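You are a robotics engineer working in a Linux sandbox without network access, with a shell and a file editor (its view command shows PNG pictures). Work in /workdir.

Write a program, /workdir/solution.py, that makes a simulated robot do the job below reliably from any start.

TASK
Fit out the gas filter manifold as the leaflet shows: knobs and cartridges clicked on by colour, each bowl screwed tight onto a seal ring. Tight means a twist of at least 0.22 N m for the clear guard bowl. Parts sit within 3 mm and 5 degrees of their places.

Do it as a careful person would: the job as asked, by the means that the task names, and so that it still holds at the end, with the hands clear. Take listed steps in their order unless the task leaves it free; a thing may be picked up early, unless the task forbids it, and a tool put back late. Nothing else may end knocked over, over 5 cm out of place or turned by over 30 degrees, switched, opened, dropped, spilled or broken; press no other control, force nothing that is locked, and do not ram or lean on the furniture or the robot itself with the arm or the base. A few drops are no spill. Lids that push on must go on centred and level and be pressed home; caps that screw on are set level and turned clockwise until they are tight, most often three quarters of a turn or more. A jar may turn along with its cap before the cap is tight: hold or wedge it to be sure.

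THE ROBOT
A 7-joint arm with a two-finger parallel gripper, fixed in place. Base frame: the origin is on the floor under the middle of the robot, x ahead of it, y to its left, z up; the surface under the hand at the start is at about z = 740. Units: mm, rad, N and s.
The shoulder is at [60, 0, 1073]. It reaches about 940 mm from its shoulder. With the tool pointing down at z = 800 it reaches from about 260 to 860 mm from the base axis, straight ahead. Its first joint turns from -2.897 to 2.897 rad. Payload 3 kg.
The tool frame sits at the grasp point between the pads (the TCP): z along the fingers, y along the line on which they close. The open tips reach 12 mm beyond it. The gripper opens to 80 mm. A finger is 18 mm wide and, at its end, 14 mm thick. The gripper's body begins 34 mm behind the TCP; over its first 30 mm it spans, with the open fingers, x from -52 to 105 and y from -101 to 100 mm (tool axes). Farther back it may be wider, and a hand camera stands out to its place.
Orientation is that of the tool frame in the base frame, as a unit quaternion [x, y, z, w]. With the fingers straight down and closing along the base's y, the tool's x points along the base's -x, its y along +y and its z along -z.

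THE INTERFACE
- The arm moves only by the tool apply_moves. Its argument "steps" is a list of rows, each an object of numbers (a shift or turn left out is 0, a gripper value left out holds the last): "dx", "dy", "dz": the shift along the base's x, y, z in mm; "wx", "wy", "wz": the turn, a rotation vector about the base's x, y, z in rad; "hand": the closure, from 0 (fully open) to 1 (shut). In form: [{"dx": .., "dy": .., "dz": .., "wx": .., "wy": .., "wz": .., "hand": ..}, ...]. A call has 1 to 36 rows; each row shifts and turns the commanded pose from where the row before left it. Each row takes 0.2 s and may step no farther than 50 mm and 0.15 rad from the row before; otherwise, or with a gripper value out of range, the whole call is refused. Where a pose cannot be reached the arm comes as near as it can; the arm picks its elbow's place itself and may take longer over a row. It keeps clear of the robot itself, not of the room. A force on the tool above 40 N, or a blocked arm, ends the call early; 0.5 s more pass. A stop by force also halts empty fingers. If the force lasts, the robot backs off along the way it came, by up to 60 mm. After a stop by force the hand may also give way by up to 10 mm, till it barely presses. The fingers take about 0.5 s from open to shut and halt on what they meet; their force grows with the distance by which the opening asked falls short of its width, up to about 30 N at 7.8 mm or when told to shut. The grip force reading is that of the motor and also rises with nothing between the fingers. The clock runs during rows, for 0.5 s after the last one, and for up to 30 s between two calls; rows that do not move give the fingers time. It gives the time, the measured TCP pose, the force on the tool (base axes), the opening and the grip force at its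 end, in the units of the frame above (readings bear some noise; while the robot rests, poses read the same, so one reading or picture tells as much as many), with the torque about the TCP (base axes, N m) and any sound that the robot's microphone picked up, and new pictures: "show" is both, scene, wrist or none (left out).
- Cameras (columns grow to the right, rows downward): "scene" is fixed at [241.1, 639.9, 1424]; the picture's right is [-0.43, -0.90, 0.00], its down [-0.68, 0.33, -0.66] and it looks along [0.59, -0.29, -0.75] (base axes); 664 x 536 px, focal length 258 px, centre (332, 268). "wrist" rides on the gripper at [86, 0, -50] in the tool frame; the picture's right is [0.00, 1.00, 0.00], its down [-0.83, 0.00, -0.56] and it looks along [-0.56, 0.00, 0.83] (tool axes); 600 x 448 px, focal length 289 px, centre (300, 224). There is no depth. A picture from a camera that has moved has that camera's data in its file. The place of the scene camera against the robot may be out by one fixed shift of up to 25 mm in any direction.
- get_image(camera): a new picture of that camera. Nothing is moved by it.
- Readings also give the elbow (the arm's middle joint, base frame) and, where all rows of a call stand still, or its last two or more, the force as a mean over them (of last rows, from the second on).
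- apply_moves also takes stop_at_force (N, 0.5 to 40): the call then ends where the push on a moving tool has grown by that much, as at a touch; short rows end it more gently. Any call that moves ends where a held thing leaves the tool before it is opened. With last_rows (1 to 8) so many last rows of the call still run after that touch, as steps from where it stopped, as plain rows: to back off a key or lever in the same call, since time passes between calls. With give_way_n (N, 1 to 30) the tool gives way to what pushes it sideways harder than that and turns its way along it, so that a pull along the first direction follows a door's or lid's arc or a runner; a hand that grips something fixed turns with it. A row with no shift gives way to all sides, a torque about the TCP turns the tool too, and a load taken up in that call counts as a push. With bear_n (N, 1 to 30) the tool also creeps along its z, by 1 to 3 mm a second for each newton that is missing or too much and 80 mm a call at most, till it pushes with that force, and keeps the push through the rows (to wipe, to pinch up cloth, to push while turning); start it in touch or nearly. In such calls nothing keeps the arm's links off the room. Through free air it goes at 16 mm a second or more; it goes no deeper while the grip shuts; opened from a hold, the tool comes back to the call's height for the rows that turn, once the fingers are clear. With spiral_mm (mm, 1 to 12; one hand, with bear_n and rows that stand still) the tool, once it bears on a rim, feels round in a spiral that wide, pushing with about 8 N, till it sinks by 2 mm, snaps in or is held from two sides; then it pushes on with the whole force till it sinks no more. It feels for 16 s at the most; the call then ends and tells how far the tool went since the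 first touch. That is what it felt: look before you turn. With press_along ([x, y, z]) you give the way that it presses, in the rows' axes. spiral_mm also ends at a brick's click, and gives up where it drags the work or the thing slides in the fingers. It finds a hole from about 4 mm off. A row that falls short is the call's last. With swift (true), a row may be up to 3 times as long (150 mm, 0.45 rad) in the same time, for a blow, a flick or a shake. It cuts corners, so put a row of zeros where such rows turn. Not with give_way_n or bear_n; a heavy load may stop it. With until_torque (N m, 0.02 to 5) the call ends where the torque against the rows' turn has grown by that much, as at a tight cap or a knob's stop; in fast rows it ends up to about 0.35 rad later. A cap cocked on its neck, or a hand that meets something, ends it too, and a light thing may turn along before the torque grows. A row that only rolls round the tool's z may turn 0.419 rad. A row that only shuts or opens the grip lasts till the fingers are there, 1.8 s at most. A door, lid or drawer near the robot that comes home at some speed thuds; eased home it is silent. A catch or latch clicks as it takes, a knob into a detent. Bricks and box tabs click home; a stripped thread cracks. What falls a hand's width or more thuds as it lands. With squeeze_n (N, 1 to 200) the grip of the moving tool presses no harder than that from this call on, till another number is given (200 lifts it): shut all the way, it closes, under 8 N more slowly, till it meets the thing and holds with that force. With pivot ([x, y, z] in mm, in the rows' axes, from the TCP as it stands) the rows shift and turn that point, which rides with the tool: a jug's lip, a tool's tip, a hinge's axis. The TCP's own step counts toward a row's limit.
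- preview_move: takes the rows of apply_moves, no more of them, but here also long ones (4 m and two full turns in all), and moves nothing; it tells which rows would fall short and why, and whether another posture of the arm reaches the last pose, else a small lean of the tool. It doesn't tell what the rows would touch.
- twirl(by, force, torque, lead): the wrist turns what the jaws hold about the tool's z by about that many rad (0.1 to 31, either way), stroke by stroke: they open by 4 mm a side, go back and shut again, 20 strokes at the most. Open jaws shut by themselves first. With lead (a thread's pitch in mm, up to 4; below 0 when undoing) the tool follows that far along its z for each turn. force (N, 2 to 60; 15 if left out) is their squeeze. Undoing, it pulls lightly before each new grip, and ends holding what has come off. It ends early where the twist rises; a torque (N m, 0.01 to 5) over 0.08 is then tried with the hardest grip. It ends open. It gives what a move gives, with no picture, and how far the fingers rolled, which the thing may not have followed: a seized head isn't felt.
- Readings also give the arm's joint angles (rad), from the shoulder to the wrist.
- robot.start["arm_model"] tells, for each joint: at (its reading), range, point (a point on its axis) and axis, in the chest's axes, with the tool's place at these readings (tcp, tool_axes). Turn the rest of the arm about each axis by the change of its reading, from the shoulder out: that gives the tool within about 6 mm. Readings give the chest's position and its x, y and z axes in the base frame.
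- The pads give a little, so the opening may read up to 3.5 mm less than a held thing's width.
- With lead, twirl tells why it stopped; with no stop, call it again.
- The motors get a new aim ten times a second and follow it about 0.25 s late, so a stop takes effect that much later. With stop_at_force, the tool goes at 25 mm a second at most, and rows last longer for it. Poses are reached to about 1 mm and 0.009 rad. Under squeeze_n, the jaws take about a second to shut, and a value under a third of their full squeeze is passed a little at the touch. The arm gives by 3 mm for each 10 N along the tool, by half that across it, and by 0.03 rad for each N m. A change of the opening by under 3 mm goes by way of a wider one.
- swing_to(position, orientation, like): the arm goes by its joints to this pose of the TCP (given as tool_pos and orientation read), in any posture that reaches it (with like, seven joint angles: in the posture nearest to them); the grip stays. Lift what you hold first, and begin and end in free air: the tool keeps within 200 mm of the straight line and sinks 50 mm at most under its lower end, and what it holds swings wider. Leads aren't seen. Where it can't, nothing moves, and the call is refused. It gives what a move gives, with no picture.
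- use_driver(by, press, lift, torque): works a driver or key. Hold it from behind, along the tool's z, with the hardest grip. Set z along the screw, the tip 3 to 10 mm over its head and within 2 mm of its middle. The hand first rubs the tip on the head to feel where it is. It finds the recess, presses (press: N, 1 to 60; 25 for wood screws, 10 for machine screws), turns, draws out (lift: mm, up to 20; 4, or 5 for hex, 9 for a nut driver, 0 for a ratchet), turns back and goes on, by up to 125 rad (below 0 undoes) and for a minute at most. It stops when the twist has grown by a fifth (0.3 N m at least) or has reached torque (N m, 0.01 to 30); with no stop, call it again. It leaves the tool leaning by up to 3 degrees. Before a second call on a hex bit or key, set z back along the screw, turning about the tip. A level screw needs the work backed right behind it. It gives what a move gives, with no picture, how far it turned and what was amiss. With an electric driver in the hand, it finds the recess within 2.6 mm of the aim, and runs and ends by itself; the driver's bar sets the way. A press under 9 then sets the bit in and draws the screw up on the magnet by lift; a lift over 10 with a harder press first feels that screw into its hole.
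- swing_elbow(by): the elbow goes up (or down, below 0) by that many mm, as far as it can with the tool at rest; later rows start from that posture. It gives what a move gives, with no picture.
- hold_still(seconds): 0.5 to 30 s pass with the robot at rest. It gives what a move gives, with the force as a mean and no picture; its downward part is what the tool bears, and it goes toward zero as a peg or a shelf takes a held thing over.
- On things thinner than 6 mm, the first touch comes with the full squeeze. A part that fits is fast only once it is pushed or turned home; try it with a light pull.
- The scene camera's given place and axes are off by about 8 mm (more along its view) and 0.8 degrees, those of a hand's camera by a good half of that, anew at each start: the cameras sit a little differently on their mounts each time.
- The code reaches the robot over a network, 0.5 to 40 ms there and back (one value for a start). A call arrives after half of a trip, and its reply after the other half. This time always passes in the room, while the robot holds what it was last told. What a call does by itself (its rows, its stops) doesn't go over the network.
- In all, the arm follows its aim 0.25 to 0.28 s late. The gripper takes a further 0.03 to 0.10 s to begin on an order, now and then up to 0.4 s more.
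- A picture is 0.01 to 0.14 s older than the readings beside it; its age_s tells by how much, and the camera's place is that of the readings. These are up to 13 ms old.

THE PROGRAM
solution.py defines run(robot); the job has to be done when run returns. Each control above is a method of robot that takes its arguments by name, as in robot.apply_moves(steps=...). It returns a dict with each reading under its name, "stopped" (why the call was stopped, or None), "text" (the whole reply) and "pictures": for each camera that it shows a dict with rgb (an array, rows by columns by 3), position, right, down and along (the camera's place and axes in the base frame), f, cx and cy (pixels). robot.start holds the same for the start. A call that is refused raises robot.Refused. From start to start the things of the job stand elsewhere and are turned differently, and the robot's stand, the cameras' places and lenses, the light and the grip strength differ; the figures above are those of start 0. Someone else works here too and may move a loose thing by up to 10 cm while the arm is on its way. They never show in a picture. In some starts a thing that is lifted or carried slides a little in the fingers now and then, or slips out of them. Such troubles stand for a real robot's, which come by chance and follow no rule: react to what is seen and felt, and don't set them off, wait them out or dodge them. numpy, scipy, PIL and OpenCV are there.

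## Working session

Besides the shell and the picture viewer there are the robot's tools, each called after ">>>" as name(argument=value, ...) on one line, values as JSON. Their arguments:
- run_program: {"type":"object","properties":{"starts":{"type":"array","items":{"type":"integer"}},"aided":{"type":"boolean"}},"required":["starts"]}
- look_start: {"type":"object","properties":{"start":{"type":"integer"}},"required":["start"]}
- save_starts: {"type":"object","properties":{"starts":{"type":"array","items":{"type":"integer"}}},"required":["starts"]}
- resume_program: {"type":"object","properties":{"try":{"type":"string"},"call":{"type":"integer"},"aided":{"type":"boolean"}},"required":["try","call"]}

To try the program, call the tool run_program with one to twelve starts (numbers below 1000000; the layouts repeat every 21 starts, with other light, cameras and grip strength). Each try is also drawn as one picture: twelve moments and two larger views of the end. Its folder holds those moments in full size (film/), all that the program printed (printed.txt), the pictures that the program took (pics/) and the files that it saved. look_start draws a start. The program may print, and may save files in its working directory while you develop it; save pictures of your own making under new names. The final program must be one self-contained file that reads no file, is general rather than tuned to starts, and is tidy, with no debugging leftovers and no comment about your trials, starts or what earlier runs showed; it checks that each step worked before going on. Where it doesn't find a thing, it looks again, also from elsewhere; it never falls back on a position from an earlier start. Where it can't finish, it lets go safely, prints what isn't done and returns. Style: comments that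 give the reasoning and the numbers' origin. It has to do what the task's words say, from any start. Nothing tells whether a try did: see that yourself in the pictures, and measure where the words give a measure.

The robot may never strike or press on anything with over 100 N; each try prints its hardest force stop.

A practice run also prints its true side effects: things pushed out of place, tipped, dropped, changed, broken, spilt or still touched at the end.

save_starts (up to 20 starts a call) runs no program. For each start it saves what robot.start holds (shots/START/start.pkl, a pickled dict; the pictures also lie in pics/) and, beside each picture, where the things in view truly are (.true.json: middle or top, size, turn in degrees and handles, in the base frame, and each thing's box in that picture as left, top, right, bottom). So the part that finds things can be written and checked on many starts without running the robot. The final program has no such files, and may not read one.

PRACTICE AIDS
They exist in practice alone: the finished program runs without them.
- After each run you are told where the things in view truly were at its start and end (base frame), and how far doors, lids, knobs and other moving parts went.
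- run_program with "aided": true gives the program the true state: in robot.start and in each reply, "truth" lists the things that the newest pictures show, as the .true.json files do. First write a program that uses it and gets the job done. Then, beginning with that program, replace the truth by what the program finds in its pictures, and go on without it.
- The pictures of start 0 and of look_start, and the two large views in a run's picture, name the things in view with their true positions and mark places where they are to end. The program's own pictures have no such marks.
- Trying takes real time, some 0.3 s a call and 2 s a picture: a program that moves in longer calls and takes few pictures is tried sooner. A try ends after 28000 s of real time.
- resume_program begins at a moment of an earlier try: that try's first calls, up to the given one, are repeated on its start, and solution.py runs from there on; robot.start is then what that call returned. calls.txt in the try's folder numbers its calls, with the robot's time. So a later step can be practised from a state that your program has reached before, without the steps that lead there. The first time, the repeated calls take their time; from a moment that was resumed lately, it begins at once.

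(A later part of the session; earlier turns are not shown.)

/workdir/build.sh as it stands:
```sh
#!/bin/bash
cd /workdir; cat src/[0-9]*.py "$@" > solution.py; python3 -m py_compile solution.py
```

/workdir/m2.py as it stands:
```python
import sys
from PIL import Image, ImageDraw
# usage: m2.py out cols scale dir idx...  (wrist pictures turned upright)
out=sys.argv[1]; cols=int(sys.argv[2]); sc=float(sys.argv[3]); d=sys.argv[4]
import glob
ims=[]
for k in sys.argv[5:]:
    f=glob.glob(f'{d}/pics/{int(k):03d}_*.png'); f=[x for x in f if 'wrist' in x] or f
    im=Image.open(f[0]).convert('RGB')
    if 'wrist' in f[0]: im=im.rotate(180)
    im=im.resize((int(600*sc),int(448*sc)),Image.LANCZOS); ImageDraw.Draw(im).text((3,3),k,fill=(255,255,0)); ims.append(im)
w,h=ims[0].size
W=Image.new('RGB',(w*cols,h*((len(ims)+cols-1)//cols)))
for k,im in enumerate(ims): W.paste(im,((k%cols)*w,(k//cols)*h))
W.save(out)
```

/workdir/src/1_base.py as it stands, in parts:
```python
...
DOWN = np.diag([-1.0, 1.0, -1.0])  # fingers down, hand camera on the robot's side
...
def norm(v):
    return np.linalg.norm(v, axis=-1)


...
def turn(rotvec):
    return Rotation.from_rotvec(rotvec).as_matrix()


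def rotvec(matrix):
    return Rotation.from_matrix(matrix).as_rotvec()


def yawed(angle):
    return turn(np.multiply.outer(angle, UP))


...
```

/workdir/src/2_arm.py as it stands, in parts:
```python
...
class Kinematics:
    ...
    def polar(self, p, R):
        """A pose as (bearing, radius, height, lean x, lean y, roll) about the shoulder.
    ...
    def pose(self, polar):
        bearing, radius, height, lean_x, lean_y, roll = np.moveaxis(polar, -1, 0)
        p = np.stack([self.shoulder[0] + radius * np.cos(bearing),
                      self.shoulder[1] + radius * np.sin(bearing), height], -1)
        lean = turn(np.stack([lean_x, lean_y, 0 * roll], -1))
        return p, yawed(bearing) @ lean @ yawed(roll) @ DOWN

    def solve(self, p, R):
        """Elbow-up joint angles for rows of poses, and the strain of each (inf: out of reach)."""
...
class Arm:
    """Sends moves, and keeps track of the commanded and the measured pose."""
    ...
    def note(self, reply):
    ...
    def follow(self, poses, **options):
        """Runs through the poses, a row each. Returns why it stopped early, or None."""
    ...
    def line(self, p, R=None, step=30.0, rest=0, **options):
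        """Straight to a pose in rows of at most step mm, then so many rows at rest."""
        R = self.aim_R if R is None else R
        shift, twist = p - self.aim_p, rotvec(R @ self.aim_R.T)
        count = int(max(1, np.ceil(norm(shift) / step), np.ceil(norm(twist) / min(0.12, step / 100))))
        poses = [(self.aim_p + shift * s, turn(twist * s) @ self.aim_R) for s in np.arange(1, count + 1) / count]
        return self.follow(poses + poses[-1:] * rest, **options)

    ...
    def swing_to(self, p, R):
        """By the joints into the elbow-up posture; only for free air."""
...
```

View /workdir/v/a.png

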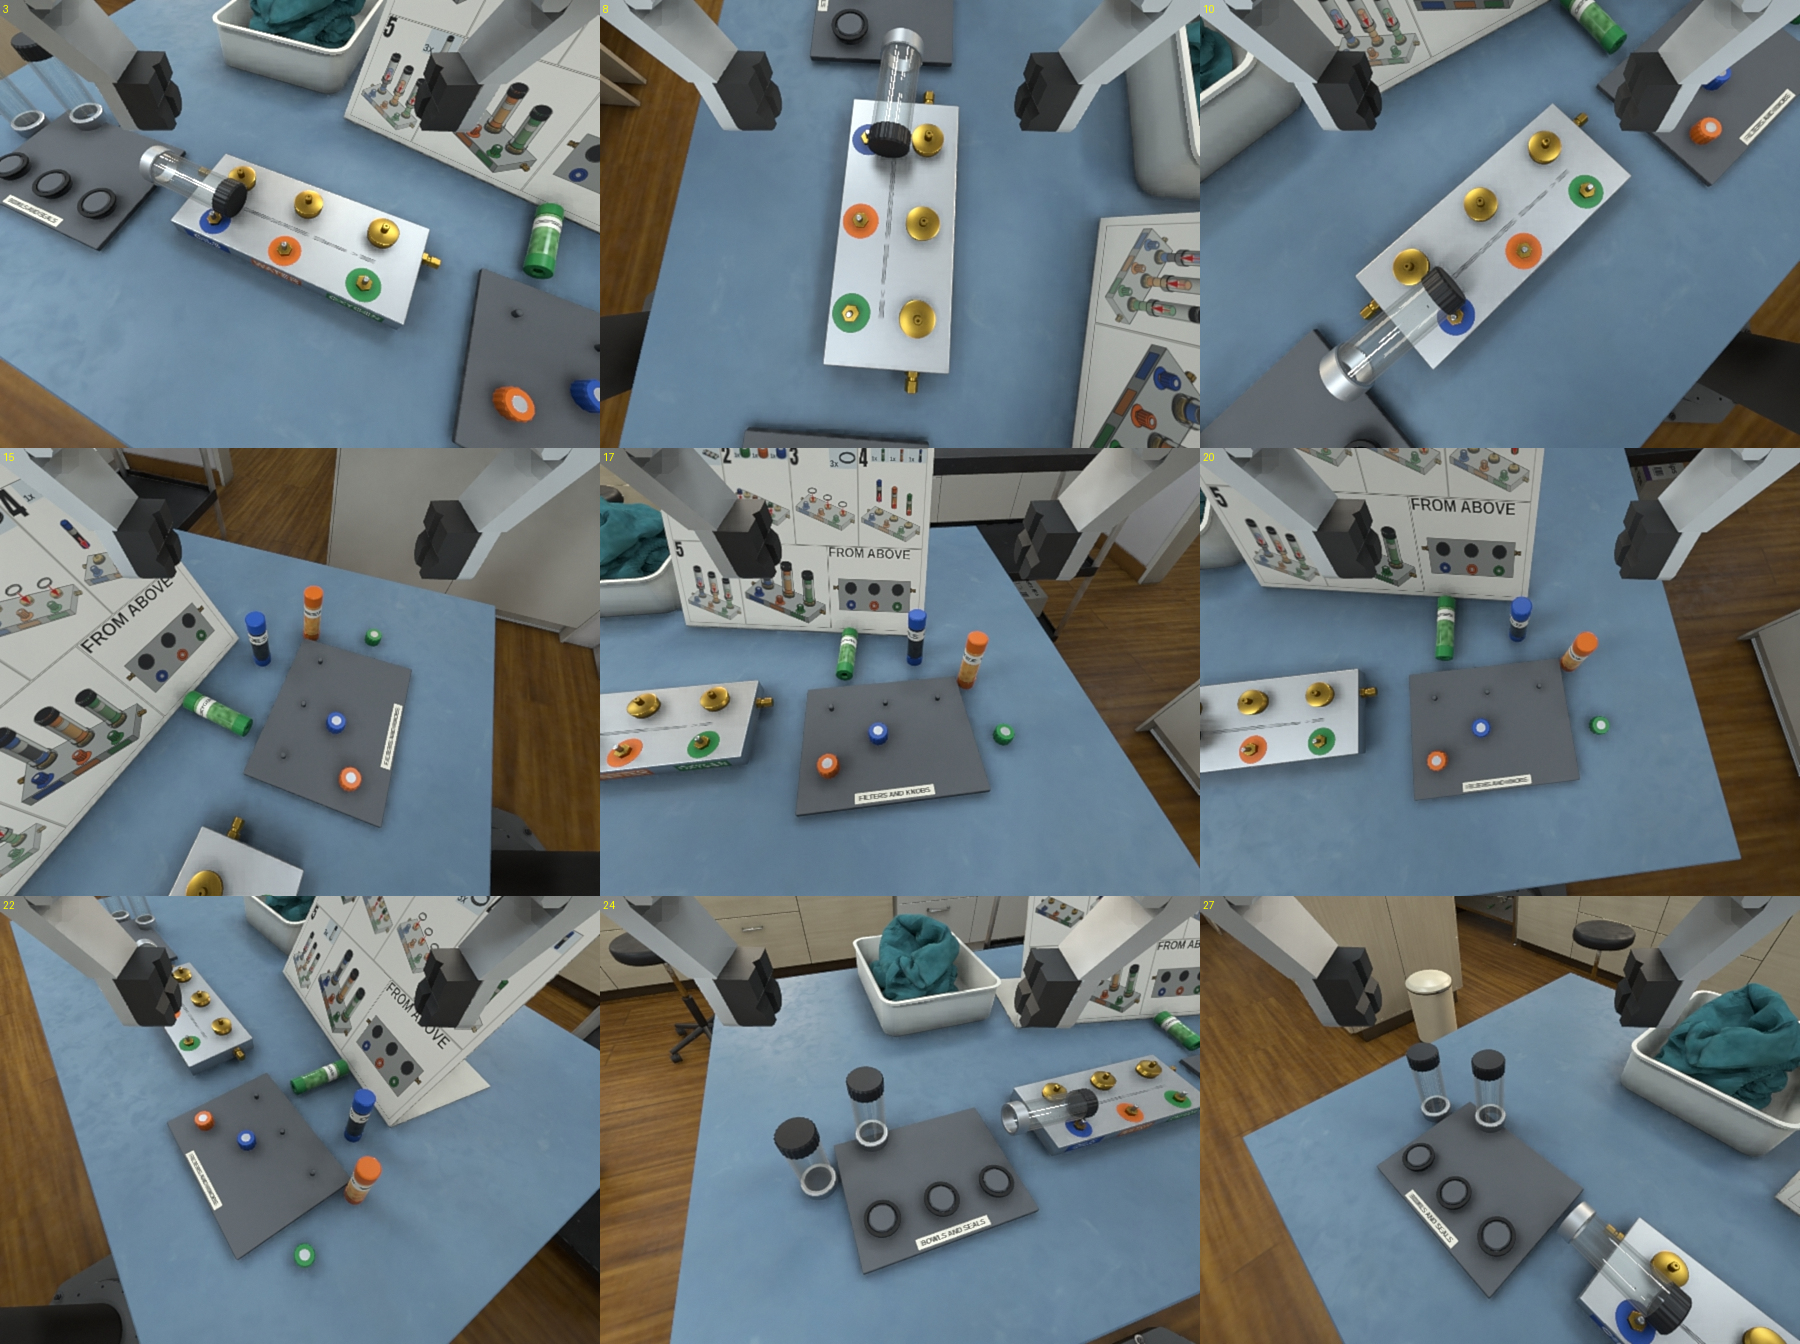

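```bash
cd /workdir; cat > lay.py <<'E'
import json,pickle,numpy as np,sys
for s in range(21):
    d=pickle.load(open(f'shots/{s}/start.pkl','rb'))
    th=json.load(open(f'shots/{s}/pics/000_scene.true.json'))['things']
    m=[t for t in th if 'manifold' in t['name']][0]
    a=np.radians(m['yaw']+90); c=np.array(m['centre'][:2]); Rm=np.array([[np.cos(a),np.sin(a)],[-np.sin(a),np.cos(a)]])
    sh=np.array(d['arm_model']['point'][0])+d['chest position']
    out=[]
    for t in sorted(th,key=lambda t:(t['name'].split()[-1],t['name'])):
        k=t['name'].split()[-1]
        if k not in('knob','cartridge','bowl','ring'): continue
        p=Rm@(np.array(t['centre'][:2])-c); R=np.hypot(*(np.array(t['centre'][:2])-sh[:2]))
        tag={'knob':'K','cartridge':'C','bowl':'B','ring':'r'}[k]+(t['name'][0] if k in('knob','cartridge') else '')
        if k=='ring' and t['tilt']<3: out.append(f"r R{R:.0f}"); continue
        out.append(f"{tag}({p[0]:.0f},{p[1]:.0f},{t['centre'][2]-740:.0f})R{R:.0f}"+(f" T{t['tilt']}" if t['tilt']>2 else ''))
    print(s,'M',m['centre'][:2],round(m['yaw']+90),'shz',round(sh[2]),'|',' '.join(out))
E
python3 lay.py
```

```text
0 M [610.0, 260.0] 0 shz 1073 | B(-4,447,59)R893 B(39,367,69)R860 B(-11,128,46)R664 T89 Cb(92,-365,47)R651 Cg(110,-258,13)R660 T90 Co(37,-435,47)R613 Kb(-43,-297,18)R508 Kg(-58,-459,8)R531 Ko(-78,-236,18)R473 r R798 r R741 r R687
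1 M [560.0, 210.0] 0 shz 1073 | B(-15,361,69)R749 B(75,256,59)R740 B(-15,230,69)R655 Cb(-32,-285,57)R474 Cg(105,-268,47)R608 Co(-32,-456,47)R529 Kb(-78,-310,18)R434 Kg(-120,-366,18)R411 Ko(-82,-206,18)R418
2 M [560.0, 160.0] 0 shz 1073 | B(71,373,59)R781 B(95,274,59)R736 B(6,236,69)R642 Cb(84,-354,47)R615 Cg(81,-245,47)R587 Co(75,-400,47)R623 Kb(-120,-303,18)R406 Kg(-56,-480,8)R547 Ko(-127,-248,18)R383 r R688 r R632 r R579
3 M [560.0, 160.0] 0 shz 1073 | B(98,387,59)R811 B(123,330,21)R793 T91 B(42,248,69)R679 Cb(68,-272,47)R579 Cg(9,-209,57)R511 Co(-15,-342,57)R518 Kb(-74,-288,18)R445 Kg(-42,-451,8)R543 Ko(-135,-248,14)R376 T31 r R689 r R632 r R579
4 M [544.0, -318.0] -45 shz 1073 | B(114,424,22)R870 T91 B(10,313,69)R720 B(2,231,69)R667 Cb(108,-306,13)R701 T90 Cg(-18,-250,57)R565 Co(-4,-444,47)R651 Kb(-59,-315,18)R545 Kg(-146,-414,8)R516 Ko(-121,-251,18)R466 r R697 r R649 r R606Traceback (most recent call last):
  File "/workdir/lay.py", line 5, in <module>
    m=[t for t in th if 'manifold' in t['name']][0]
      ~~~~~~~~~~~~~~~~~~~~~~~~~~~~~~~~~~~~~~~~~~^^^
IndexError: list index out of range
```

```bash
cd /workdir; python3 m2.py v/a.png 3 1.0 runs/009_start4 $(ls runs/009_start4/pics | grep wrist.png | cut -c1-3 | tail -n 14 | sed -n '2p;4p;7p;8p;9p;10p;12p;13p;14p')
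```

```text
(no output)
```

View /workdir/v/a.png

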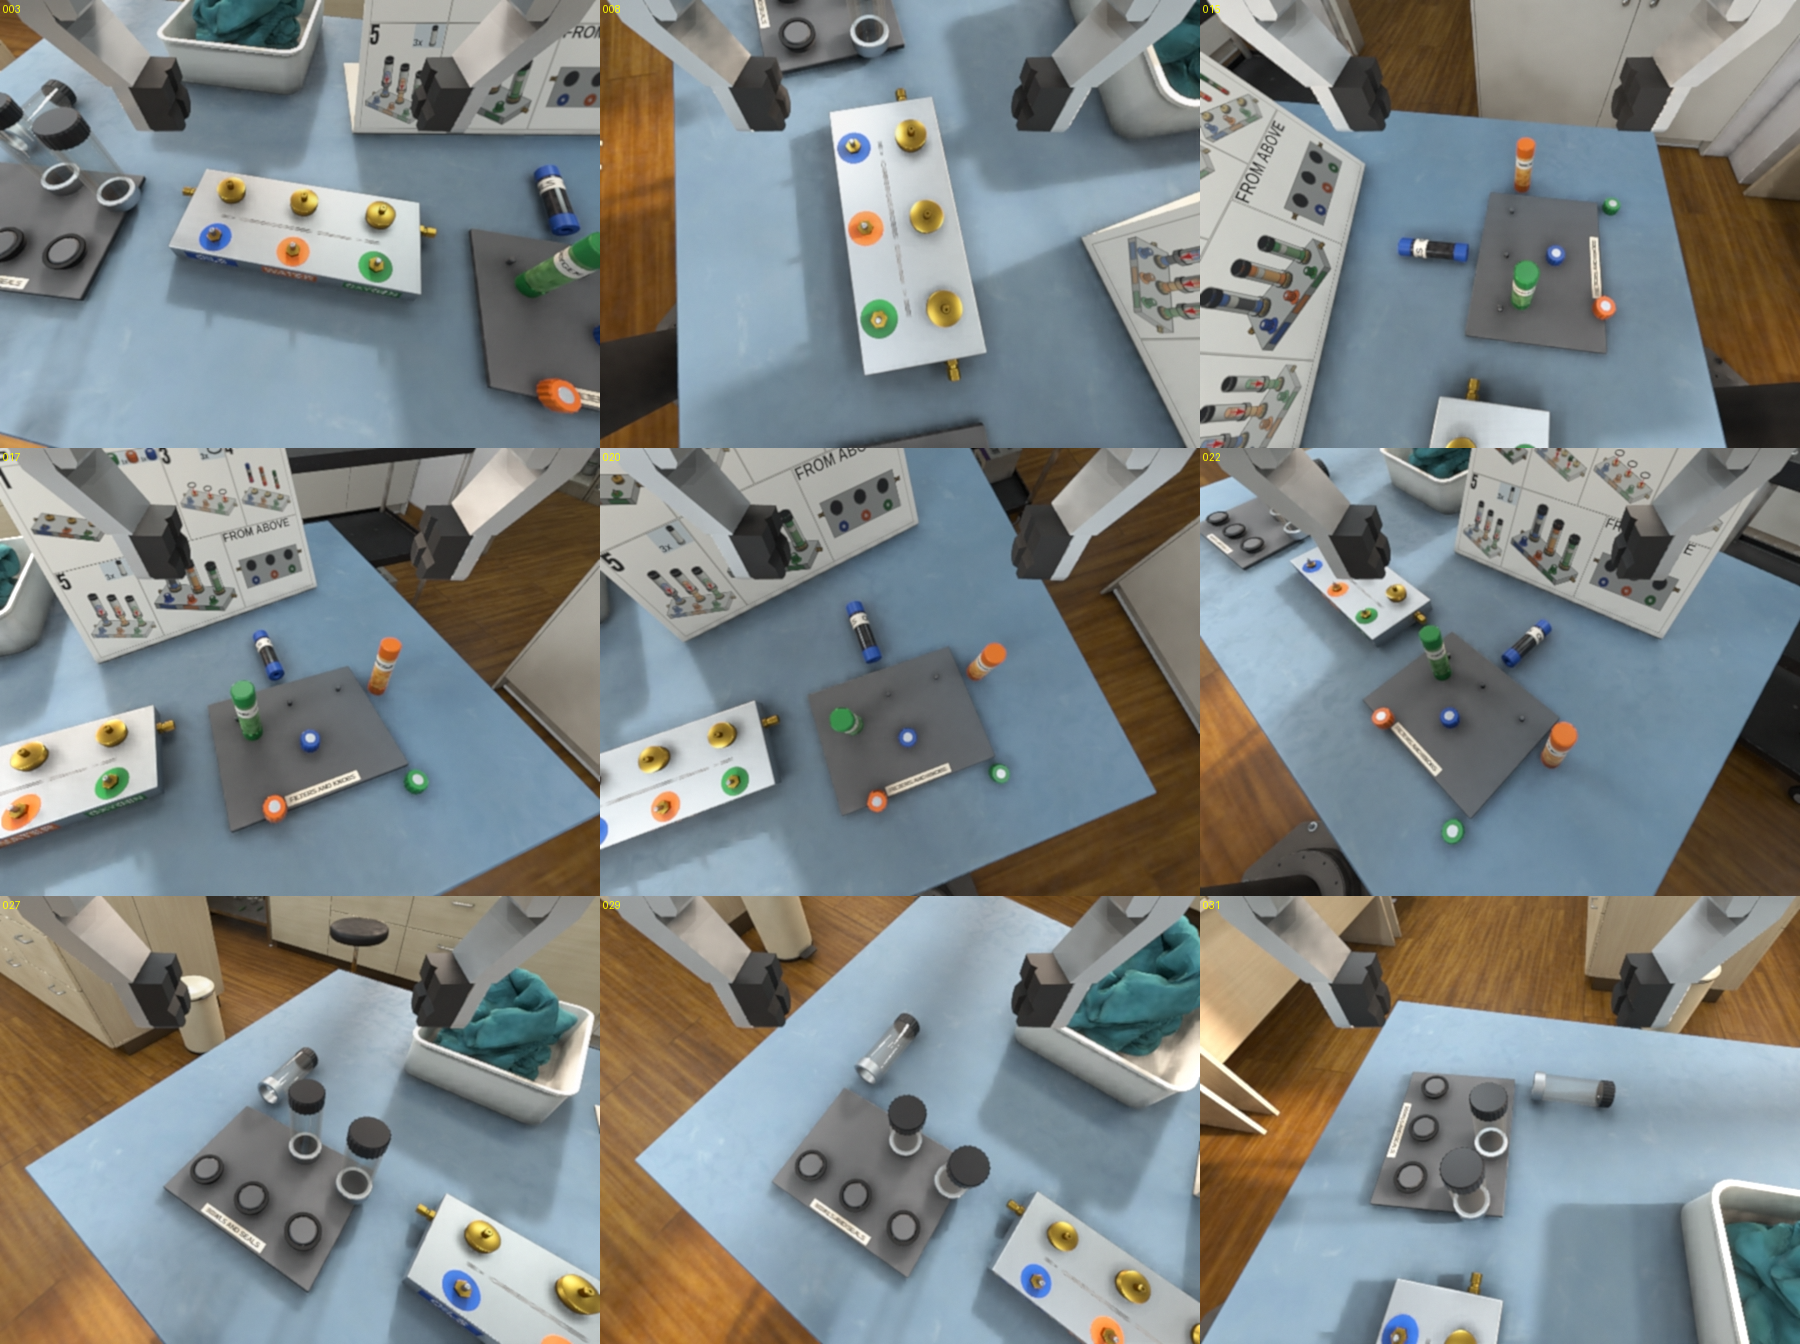

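```bash
cd /workdir; python3 - <<'E'
s=open('lay.py').read()
s=s.replace("""    m=[t for t in th if 'manifold' in t['name']][0]
""","""    for t in json.load(open(f'shots/{s}/pics/000_wrist.true.json'))['things']:
        if not any(u['name']==t['name'] and u['centre']==t['centre'] for u in th): th.append(t)
    m=[t for t in th if 'manifold' in t['name']]
    if not m: print(s,'no manifold seen',[t['name'] for t in th]); continue
    m=m[0]
""").replace("range(21)","range(5,26)")
open('lay.py','w').write(s)
E
python3 lay.py
```

```text
5 no manifold seen ['blue valve knob', 'blue oil cartridge', 'clear guard bowl', 'orange valve knob', 'orange water cartridge', 'clear guard bowl', 'green valve knob', 'green oxygen cartridge', 'clear guard bowl', 'cartridge board']
6 M [610.0, 260.0] 0 shz 1073 | B(79,347,59)R874 B(-6,317,69)R793 B(73,216,59)R784 Cb(0,-292,57)R551 Cg(72,-262,47)R622 Co(-10,-480,47)R583 Kb(-78,-310,18)R475 Kg(-46,-378,18)R518 Ko(-145,-232,12)R406 T90 r R791 r R735 r R682
7 no manifold seen ['black seal ring', 'black seal ring', 'black seal ring', 'blue valve knob', 'blue oil cartridge', 'clear guard bowl', 'orange valve knob', 'orange water cartridge', 'clear guard bowl', 'green valve knob', 'green oxygen cartridge', 'clear guard bowl', 'cartridge board']
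8 M [354.0, 509.0] 45 shz 1073 | B(7,380,69)R784 B(87,317,59)R806 B(-11,215,69)R667 Cb(27,-351,57)R627 Cg(94,-144,13)R662 T90 Co(73,-404,47)R688 Kb(-67,-316,18)R527 Kg(-91,-431,8)R553 Ko(-136,-206,13)R435 T31 r R707 r R654 r R606
9 M [610.0, 210.0] 0 shz 1073 | B(64,456,59)R906 B(75,301,59)R807 B(8,278,69)R741 Cb(30,-308,57)R588 Cg(38,-255,57)R590 Co(15,-444,47)R612 Kb(-120,-332,18)R447 Kg(-39,-446,8)R563 Ko(-136,-234,13)R415 T31 r R766 r R709 r R656
10 no manifold seen ['black seal ring', 'black seal ring', 'black seal ring', 'blue valve knob', 'blue oil cartridge', 'clear guard bowl', 'orange valve knob', 'orange water cartridge', 'clear guard bowl', 'green valve knob', 'green oxygen cartridge', 'clear guard bowl', 'bowl board']
11 M [610.0, 160.0] 0 shz 1073 | B(-6,481,22)R841 T91 B(11,277,69)R711 B(101,244,59)R767 Cb(-30,-321,57)R545 Cg(73,-244,47)R629 Co(-25,-441,47)R596 Kb(-143,-300,12)R431 T90 Kg(-127,-444,8)R510 Ko(-57,-244,18)R500 r R712 r R657 r R607
12 M [318.0, 544.0] 45 shz 1073 | B(42,358,69)R828 B(117,301,22)R849 T91 B(72,205,59)R758 Cb(26,-316,57)R604 Cg(-25,-228,57)R542 Co(47,-469,47)R670 Kb(-44,-298,18)R532 Kg(-25,-414,18)R582 Ko(-80,-243,18)R489 r R657
13 M [560.0, 260.0] 0 shz 1073 | B(-27,458,59)R860 B(66,298,59)R795 B(-19,253,69)R703 Cb(26,-284,57)R526 Cg(-26,-205,57)R477 Co(48,-476,13)R589 T90 Kb(-77,-283,18)R424 Kg(-30,-429,13)R499 T31 Ko(-169,-224,8)R333 r R788 r R723 r R658
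14 M [389.0, 474.0] 45 shz 1073 | B(81,408,59)R826 B(62,286,59)R740 B(-18,209,69)R632 Cb(68,-298,47)R665 Cg(-35,-241,57)R551 Co(8,-432,57)R663 Kb(-71,-323,18)R543 Kg(-132,-387,18)R520 Ko(-151,-277,8)R452 r R666 r R617 r R573
15 M [424.0, 509.0] 45 shz 1073 | B(54,438,59)R862 B(98,322,21)R832 T91 B(-26,214,69)R671 Cb(0,-334,57)R659 Cg(-39,-207,57)R588 Co(7,-468,47)R724 Kb(-135,-310,14)R525 T32 Kg(-77,-415,18)R624 Ko(-155,-252,12)R486 T90 r R715 r R666 r R623
16 M [610.0, 210.0] 0 shz 1073 | B(106,347,59)R861 B(76,280,59)R795 B(-3,250,69)R715 Cb(98,-300,47)R654 Cg(91,-205,47)R641 Co(78,-424,47)R664 Kb(-61,-266,18)R492 Kg(-90,-409,18)R501 Ko(-127,-212,18)R423 r R747 r R694 r R646
17 M [389.0, 474.0] 45 shz 1073 | B(-9,448,59)R784 B(125,373,21)R840 T91 B(99,283,59)R770 Cb(49,-355,57)R667 Cg(1,-267,57)R592 Co(6,-413,57)R652 Kb(-153,-295,8)R457 Kg(-86,-470,8)R606 Ko(-144,-228,8)R442 r R691 r R642 r R600
18 M [560.0, 260.0] 0 shz 1073 | B(91,432,59)R910 B(72,357,59)R841 B(98,229,59)R773 Cb(-24,-288,57)R477 Cg(99,-274,47)R599 Co(99,-332,47)R603 Kb(-107,-302,18)R395 Kg(-16,-450,8)R520 Ko(-121,-258,18)R379 r R770 r R709 r R651
19 M [318.0, 544.0] 45 shz 1073 | B(91,334,59)R848 B(-19,303,69)R746 B(117,214,21)R801 T91 Cb(68,-327,13)R647 T90 Cg(88,-245,47)R657 Co(25,-468,47)R649 Kb(-48,-280,18)R525 Kg(-134,-363,18)R462 Ko(-123,-231,18)R445 r R763 r R707 r R656
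20 M [610.0, 210.0] 0 shz 1073 | B(98,405,59)R893 B(-22,317,69)R746 B(102,188,59)R764 Cb(76,-281,47)R630 Cg(59,-215,47)R609 Co(82,-350,47)R647 Kb(-17,-287,18)R539 Kg(-27,-452,8)R576 Ko(-58,-240,18)R493 r R750 r R703 r R659
21 M [610.0, 260.0] 0 shz 1073 | B(-3,447,59)R894 B(40,366,69)R860 B(-11,128,46)R664 T89 Cb(92,-365,47)R650 Cg(110,-259,13)R660 T90 Co(37,-435,47)R612 Kb(-43,-297,18)R508 Kg(-58,-459,8)R531 Ko(-78,-236,18)R473 r R797 r R740 r R687
22 M [560.0, 210.0] 0 shz 1073 | B(-15,361,69)R749 B(75,256,59)R740 B(-15,230,69)R655 Cb(-32,-285,57)R474 Cg(105,-268,47)R608 Co(-32,-456,47)R529 Kb(-78,-310,18)R434 Kg(-120,-366,18)R411 Ko(-82,-206,18)R418 r R720 r R658 r R599
23 M [560.0, 160.0] 0 shz 1073 | B(71,373,59)R781 B(95,274,59)R736 B(6,236,69)R642 Cb(84,-354,47)R615 Cg(81,-245,47)R587 Co(75,-400,47)R623 Kb(-119,-303,18)R407 Kg(-56,-480,8)R547 Ko(-127,-248,18)R383 r R688 r R632 r R579
24 M [560.0, 160.0] 0 shz 1073 | B(98,387,59)R810 B(123,330,21)R793 T91 B(42,248,69)R678 Cb(68,-272,47)R579 Cg(9,-209,57)R511 Co(-15,-342,57)R518 Kb(-74,-288,18)R445 Kg(-42,-451,8)R543 Ko(-135,-248,14)R376 T31 r R688 r R632 r R579
25 M [544.0, -318.0] -45 shz 1073 | B(115,423,22)R870 T91 B(10,313,69)R719 B(2,231,69)R667 Cb(109,-307,13)R702 T90 Cg(-19,-251,57)R564 Co(-4,-444,47)R651 Kb(-59,-315,18)R545 Kg(-146,-414,8)R515 Ko(-121,-251,18)R466 r R696 r R649 r R606
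```

```bash
cd /workdir; python3 - <<'E'
import pickle,numpy as np
np.set_printoptions(precision=2,suppress=True,linewidth=200)
for s in (4,5,0):
    L=pickle.load(open(f'runs/009_start{s}/log.pkl','rb'))
    if s==4: print(L[0]['arm_model']['range'], L[0]['arm_model']['point'], L[0]['arm_model']['at'])
    print('--',s)
    for o in L:
        p=np.array(o['tool_pos']); print(f"b {np.arctan2(p[1],p[0]-60):5.2f} R {np.hypot(p[1],p[0]-60):4.0f} z {p[2]:5.0f}",np.array(o['joint angles']),np.array(o['elbow']).round(), o['t'])
E
```

```text
[[-2.86234, 2.86234], [-1.72788, 1.72788], [-2.86234, 2.86234], [0.10472, 3.03687], [-2.86234, 2.86234], [-0.57596, 3.12414], [-3.64774, 2.07694]] [[60.0, 0.0, 0.0], [60.0, 0.0, 0.0], [-94.6, -29.2, 274.0], [-44.3, -90.9, 295.9], [262.7, -304.1, 175.2], [262.7, -304.1, 175.2], [339.9, -346.4, 68.2]] [0.18692, -0.52116, -1.01072, 2.42409, -0.50143, 1.07076, -0.50091]
-- 4
b -0.89 R  445 z  1041 [ 0.19 -0.52 -1.01  2.42 -0.5   1.07 -0.5 ] [ -44.  -89. 1368.] 0.0
b -0.58 R  492 z   990 [ 0.4  -0.07 -0.97  2.33 -0.07  0.9   0.06] [ 108.  -54. 1390.] 2.8
b -0.70 R  558 z   957 [ 0.17  0.27 -0.88  2.15  0.22  0.84 -1.46] [ 204.  -38. 1361.] 5.6
b -0.58 R  579 z   969 [ 0.34  0.46 -0.9   1.93 -0.01  1.08 -1.15] [ 258.   -1. 1334.] 7.2
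b -0.59 R  580 z   970 [ 0.23  0.56 -1.06  1.87  0.82  1.36  0.63] [ 276.  -25. 1320.] 11.9
b -0.47 R  559 z   958 [ 0.7   0.52 -1.26  2.11  0.67  0.98  0.85] [ 248.   56. 1335.] 13.6
b -0.96 R  581 z  1061 [ 0.27  0.52 -1.43  1.92  0.59  1.23  0.87] [ 242.  -33. 1340.] 16.0
b -1.13 R  470 z  1049 [ 0.97  0.46 -2.16  2.42  0.49  0.95 -0.37] [ 171.   45. 1374.] 18.6
b -1.13 R  598 z  1081 [ 1.23 -0.61 -2.09  1.46 -0.44  1.71  0.3 ] [  55. -228. 1310.] 20.6
b -1.30 R  583 z  1061 [ 0.61 -0.56 -1.7   1.9  -0.64  1.26 -0.84] [ -36. -170. 1334.] 23.5
b  0.01 R  696 z  1062 [ 2.44 -0.72 -2.14  1.38 -0.55  1.36  1.53] [ 288. -104. 1281.] 28.7
b -0.13 R  585 z  1047 [ 1.67 -0.53 -1.66  2.02 -0.64  1.05  0.43] [ 159. -156. 1341.] 31.4
b -0.13 R  681 z  1076 [ 2.44 -0.88 -2.09  1.05 -0.66  1.79  0.3 ] [ 314. -118. 1243.] 33.1
b -0.28 R  695 z  1060 [ 2.07 -0.9  -1.87  1.36 -0.88  1.51 -0.81] [ 253. -193. 1250.] 36.0
-- 5
b  0.23 R  427 z  1051 [ 0.   -0.35  0.22  2.49  0.09  1.    0.16] [  26.   17. 1395.] 0.0
b  0.50 R  479 z  1060 [ 0.16 -0.2   0.33  2.31  0.08  1.02 -0.07] [  69.   28. 1396.] 2.5
b  1.05 R  500 z   995 [ 0.43 -0.03  0.61  2.29  0.02  0.92 -0.01] [  94.   68. 1388.] 5.0
b  0.93 R  567 z   959 [ 0.36  0.24  0.6   2.12 -0.24  0.85 -1.14] [ 176.   90. 1365.] 7.8
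b  1.05 R  589 z   971 [ 0.65  0.38  0.56  1.86 -0.58  1.23 -0.77] [ 180.  143. 1339.] 9.4
b  1.04 R  588 z   969 [0.59 0.35 0.39 1.89 0.25 1.11 0.99] [ 192.  124. 1345.] 14.1
b  1.16 R  566 z   958 [ 0.77  0.21  0.39  2.12 -0.04  0.83  1.33] [ 140.  123. 1365.] 15.8
b  0.66 R  573 z  1058 [0.49 0.1  0.16 1.98 0.04 1.08 1.24] [ 152.   66. 1378.] 18.2
b  0.49 R  461 z  1046 [ 0.45 -0.28  0.04  2.47  0.02  0.85 -0.01] [  49.   -2. 1400.] 20.9
b  0.49 R  586 z  1082 [ 0.45  0.34  0.05  1.54 -0.01  1.61  0.01] [ 223.   81. 1346.] 22.7
b  0.32 R  573 z  1061 [ 0.26  0.09  0.07  1.98 -0.06  1.09 -1.23] [ 169.   33. 1380.] 25.5
b  1.61 R  716 z  1058 [ 1.33  0.6   0.38  1.28 -0.17  1.31  1.32] [  91.  243. 1290.] 30.8
b  1.47 R  607 z  1047 [ 0.96  0.17  0.53  1.97 -0.11  0.93  0.07] [  97.  124. 1372.] 33.4
b  1.47 R  703 z  1074 [ 1.25  0.81  0.43  0.86 -0.27  1.76  0.11] [ 114.  277. 1233.] 35.3
b  1.34 R  717 z  1060 [ 0.94  0.64  0.59  1.27 -0.39  1.35 -1.04] [ 168.  222. 1285.] 38.1
-- 0
b  0.23 R  340 z  1090 [ 0.27 -0.68 -0.04  2.65 -0.03  1.17  0.25] [ -68.  -40. 1369.] 0.0
b  0.44 R  521 z   991 [0.41 0.04 0.03 2.23 0.   0.93 0.  ] [ 146.   41. 1384.] 3.0
b  0.33 R  588 z   958 [ 0.28  0.26  0.06  2.04 -0.08  0.86 -1.24] [ 211.   50. 1359.] 5.8
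b  0.44 R  610 z   971 [ 0.5   0.39  0.05  1.79 -0.41  1.18 -0.9 ] [ 229.   97. 1338.] 7.4
b  0.44 R  609 z   970 [ 0.46  0.39 -0.13  1.78  0.43  1.2   0.88] [ 240.   78. 1330.] 12.1
b  0.55 R  588 z   959 [ 0.69  0.26 -0.15  2.03  0.11  0.87  1.22] [ 192.   96. 1358.] 13.7
b  0.06 R  533 z  1060 [ 0.42 -0.03 -0.37  2.13  0.04  1.05  1.25] [ 137.    2. 1391.] 16.2
b -0.12 R  421 z  1050 [ 0.4  -0.47 -0.5   2.58 -0.29  0.9   0.23] [   2.  -66. 1388.] 18.8
b -0.12 R  547 z  1081 [ 0.43  0.25 -0.61  1.72  0.12  1.56 -0.09] [ 211.   16. 1363.] 20.6
b -0.30 R  535 z  1060 [ 0.32 -0.02 -0.61  2.12 -0.07  1.06 -1.23] [ 132.  -26. 1393.] 23.5
b  0.96 R  772 z  1049 [ 1.12  0.84 -0.29  0.88  0.17  1.42  1.2 ] [ 206.  252. 1226.] 29.9
b  0.80 R  667 z  1050 [ 0.99  0.33 -0.22  1.71  0.09  1.   -0.05] [ 172.  141. 1348.] 33.3
b  0.80 R  738 z  1071 [ 0.87  0.89 -0.18  0.7   0.13  1.71 -0.04] [ 263.  219. 1209.] 35.2
b  0.64 R  770 z  1048 [ 0.64  0.82 -0.02  0.89  0.06  1.41 -1.28] [ 294.  169. 1226.] 37.9
```

```bash
cd /workdir; python3 - <<'E'
import pickle,numpy as np
from PIL import Image, ImageDraw
L=pickle.load(open('runs/005_start1/log.pkl','rb'))
print(len(L))
ims=[]
for i,o in enumerate(L):
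    if 'pictures' in o and 'wrist' in o['pictures']:
        im=Image.fromarray(o['pictures']['wrist']['rgb']).rotate(180).resize((300,224)); ImageDraw.Draw(im).text((3,3),str(i),fill=(255,255,0)); ims.append(im)
W=Image.new('RGB',(300*6,224*((len(ims)+5)//6)))
for k,im in enumerate(ims): W.paste(im,((k%6)*300,(k//6)*224))
W.save('v/a.png'); print(len(ims))
E
ls runs/006_start2 runs/007_start2 runs/008_start2 runs/006_start2/pics runs/007_start2/pics
```

```text
24
24
runs/006_start2:
calls.txt
film.png
printed.txt
solution.py

runs/007_start2:
calls.txt
film.png
printed.txt
solution.py

runs/008_start2:
calls.txt
film
film.png
log.pkl
pics
printed.txt
solution.pyls: cannot access 'runs/006_start2/pics': No such file or directory
ls: cannot access 'runs/007_start2/pics': No such file or directory
```

View /workdir/v/a.png

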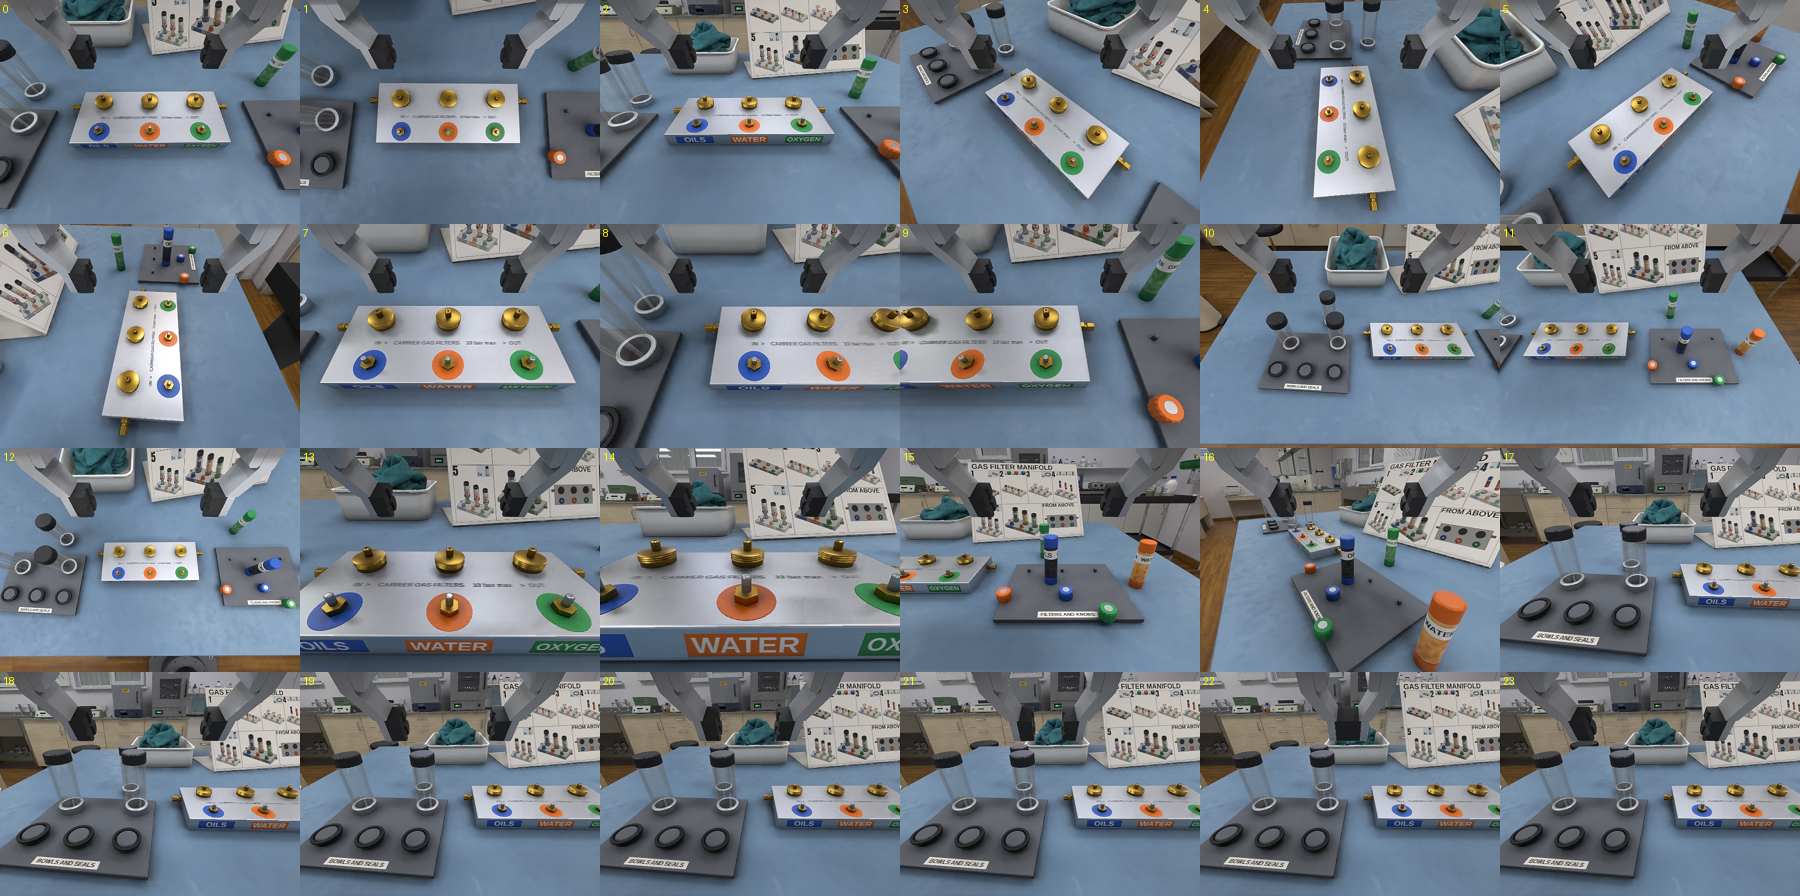

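```bash
cd /workdir; python3 - <<'E'
import pickle,numpy as np
from PIL import Image, ImageDraw
L=pickle.load(open('runs/008_start2/log.pkl','rb'))
print(len(L), type(L[0]))
ims=[]
for i,o in enumerate(L):
    if isinstance(o,tuple): o=o[-1]
    if 'pictures' in o and 'wrist' in o['pictures']:
        im=Image.fromarray(o['pictures']['wrist']['rgb']).rotate(180).resize((450,336)); ImageDraw.Draw(im).text((3,3),f"{i} {o.get('tool_pos')} {o.get('gripper_width')}",fill=(255,255,0)); ims.append(im)
W=Image.new('RGB',(450*4,336*((len(ims)+3)//4)))
for k,im in enumerate(ims): W.paste(im,((k%4)*450,(k//4)*336))
W.save('v/a.png'); print(len(ims))
E
```

```text
4 <class 'dict'>Traceback (most recent call last):
    fh = fp.fileno()
         ^^^^^^^^^
AttributeError: '_idat' object has no attribute 'fileno'

During handling of the above exception, another exception occurred:

Traceback (most recent call last):
  File "<stdin>", line 12, in <module>
ValueError: cannot write empty image
```

View /workdir/v/a.png

```bash
cd /workdir; ls runs/008_start2/pics | grep png; ls v | head -50; python3 m2.py v/a.png 3 1.0 runs/008_start2 $(ls runs/008_start2/pics | grep wrist.png | cut -c1-3 | head -12)
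```

```text
000_scene.png
000_wrist.png
003_scene.png
005_scene.png
007_scene.png
009_scene.png
a.png
b.png
s0.png
s1.png
s2.png
s3.png
w0.png
w1.png
w2.png
w3.png
```

```bash
cd /workdir; cat > dev_survey.py <<'E'
import pickle
def run(robot):
    arm=Arm(robot); K=arm.model; log=[robot.start]; notes=[]
    def J(): return np.round(arm.reply['joint angles'],2).tolist()
    def posture():
        q,_=K.solve(arm.p[None],arm.R[None])
        if abs(arm.reply['joint angles'][2]-q[0,2])>0.4:
            j0=J(); t0=arm.reply['t']; p,R=arm.aim_p,arm.aim_R
            if len(log)%2:
                arm.note(robot.swing_elbow(by=100)); notes.append(('elbow',j0,J(),round(arm.reply['t']-t0,1),np.round(arm.p-p,1).tolist(),arm.reply['text'][:0]))
            else:
                arm.swing_to(p,R); notes.append(('swing',j0,J(),round(arm.reply['t']-t0,1),np.round(arm.p-p,1).tolist()))
    def goto(p,R):
        a,b=K.polar(arm.aim_p,arm.aim_R),K.polar(p,R)
        s=np.linspace(0,1,50)[:,None]; P,Q=K.pose(a+(b-a)*s)
        n=int(max(1,np.ceil(norm(np.diff(P,axis=0)).max()*49/45),np.ceil(norm(rotvec(Q[1:]@Q[:-1].transpose(0,2,1))).max()*49/.14)))
        P,Q=K.pose(a+(b-a)*np.arange(1,n+1)[:,None]/n); poses=list(zip(P,Q))
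        st=arm.follow(poses+poses[-1:]*2,show='wrist'); log.append(arm.reply)
        if st or norm(arm.p-p)>5: print('miss',st,np.round(arm.p-p,1),J())
        posture()
    def vantage(target,heading,pitch,dist):
        for extra in np.arange(0,1,.1):
            R=yawed(heading)@turn([0,0.597-pitch-extra,0])@DOWN
            p=target-R@(np.array([86,0,-51])+dist*np.array([-.562,0,.827]))
            if K.solve(p[None],R[None])[1][0]<1.0: return goto(p,R)
        print('no view')
    arm.line(np.r_[arm.p[:2],max(arm.p[2],1040)])
    posture()
    m=[t for t in robot.start['truth'] if 'manifold' in t['name']]
    for b in (0.5,1.0,-0.5):
        if m: break
        goto(*K.pose(np.array([b,480,1060,0,0,0]))); m=[t for t in log[-1]['truth'] if 'manifold' in t['name']]
    yaw=np.radians(m[0]['yaw']+90); c=np.r_[m[0]['centre'][:2],740]
    M=lambda x,y,z: c+yawed(yaw)@[x,y,z]
    bearing=lambda p: np.arctan2(p[1],p[0]-60)
    T=M(0,0,26)
    for h,pi,d in [(0,.55,330),(1.2,.55,290),(1.2,.2,290),(-1.2,.2,290),(-1.2,.55,290)]: vantage(T,bearing(T)+h,pi,d)
    for y in(-330,330):
        T=M(20,y,60)
        for h,pi,d in [(-1.1,.55,370),(0,.7,380),(0,.25,370),(1.1,.55,370)][::1 if y<0 else -1]: vantage(T,bearing(T)+h,pi,d)
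    pickle.dump(log,open('log.pkl','wb'))
    open('notes.txt','w').write('\n'.join(map(str,notes)))
E
./build.sh dev_survey.py
```

```text
(no output)
```

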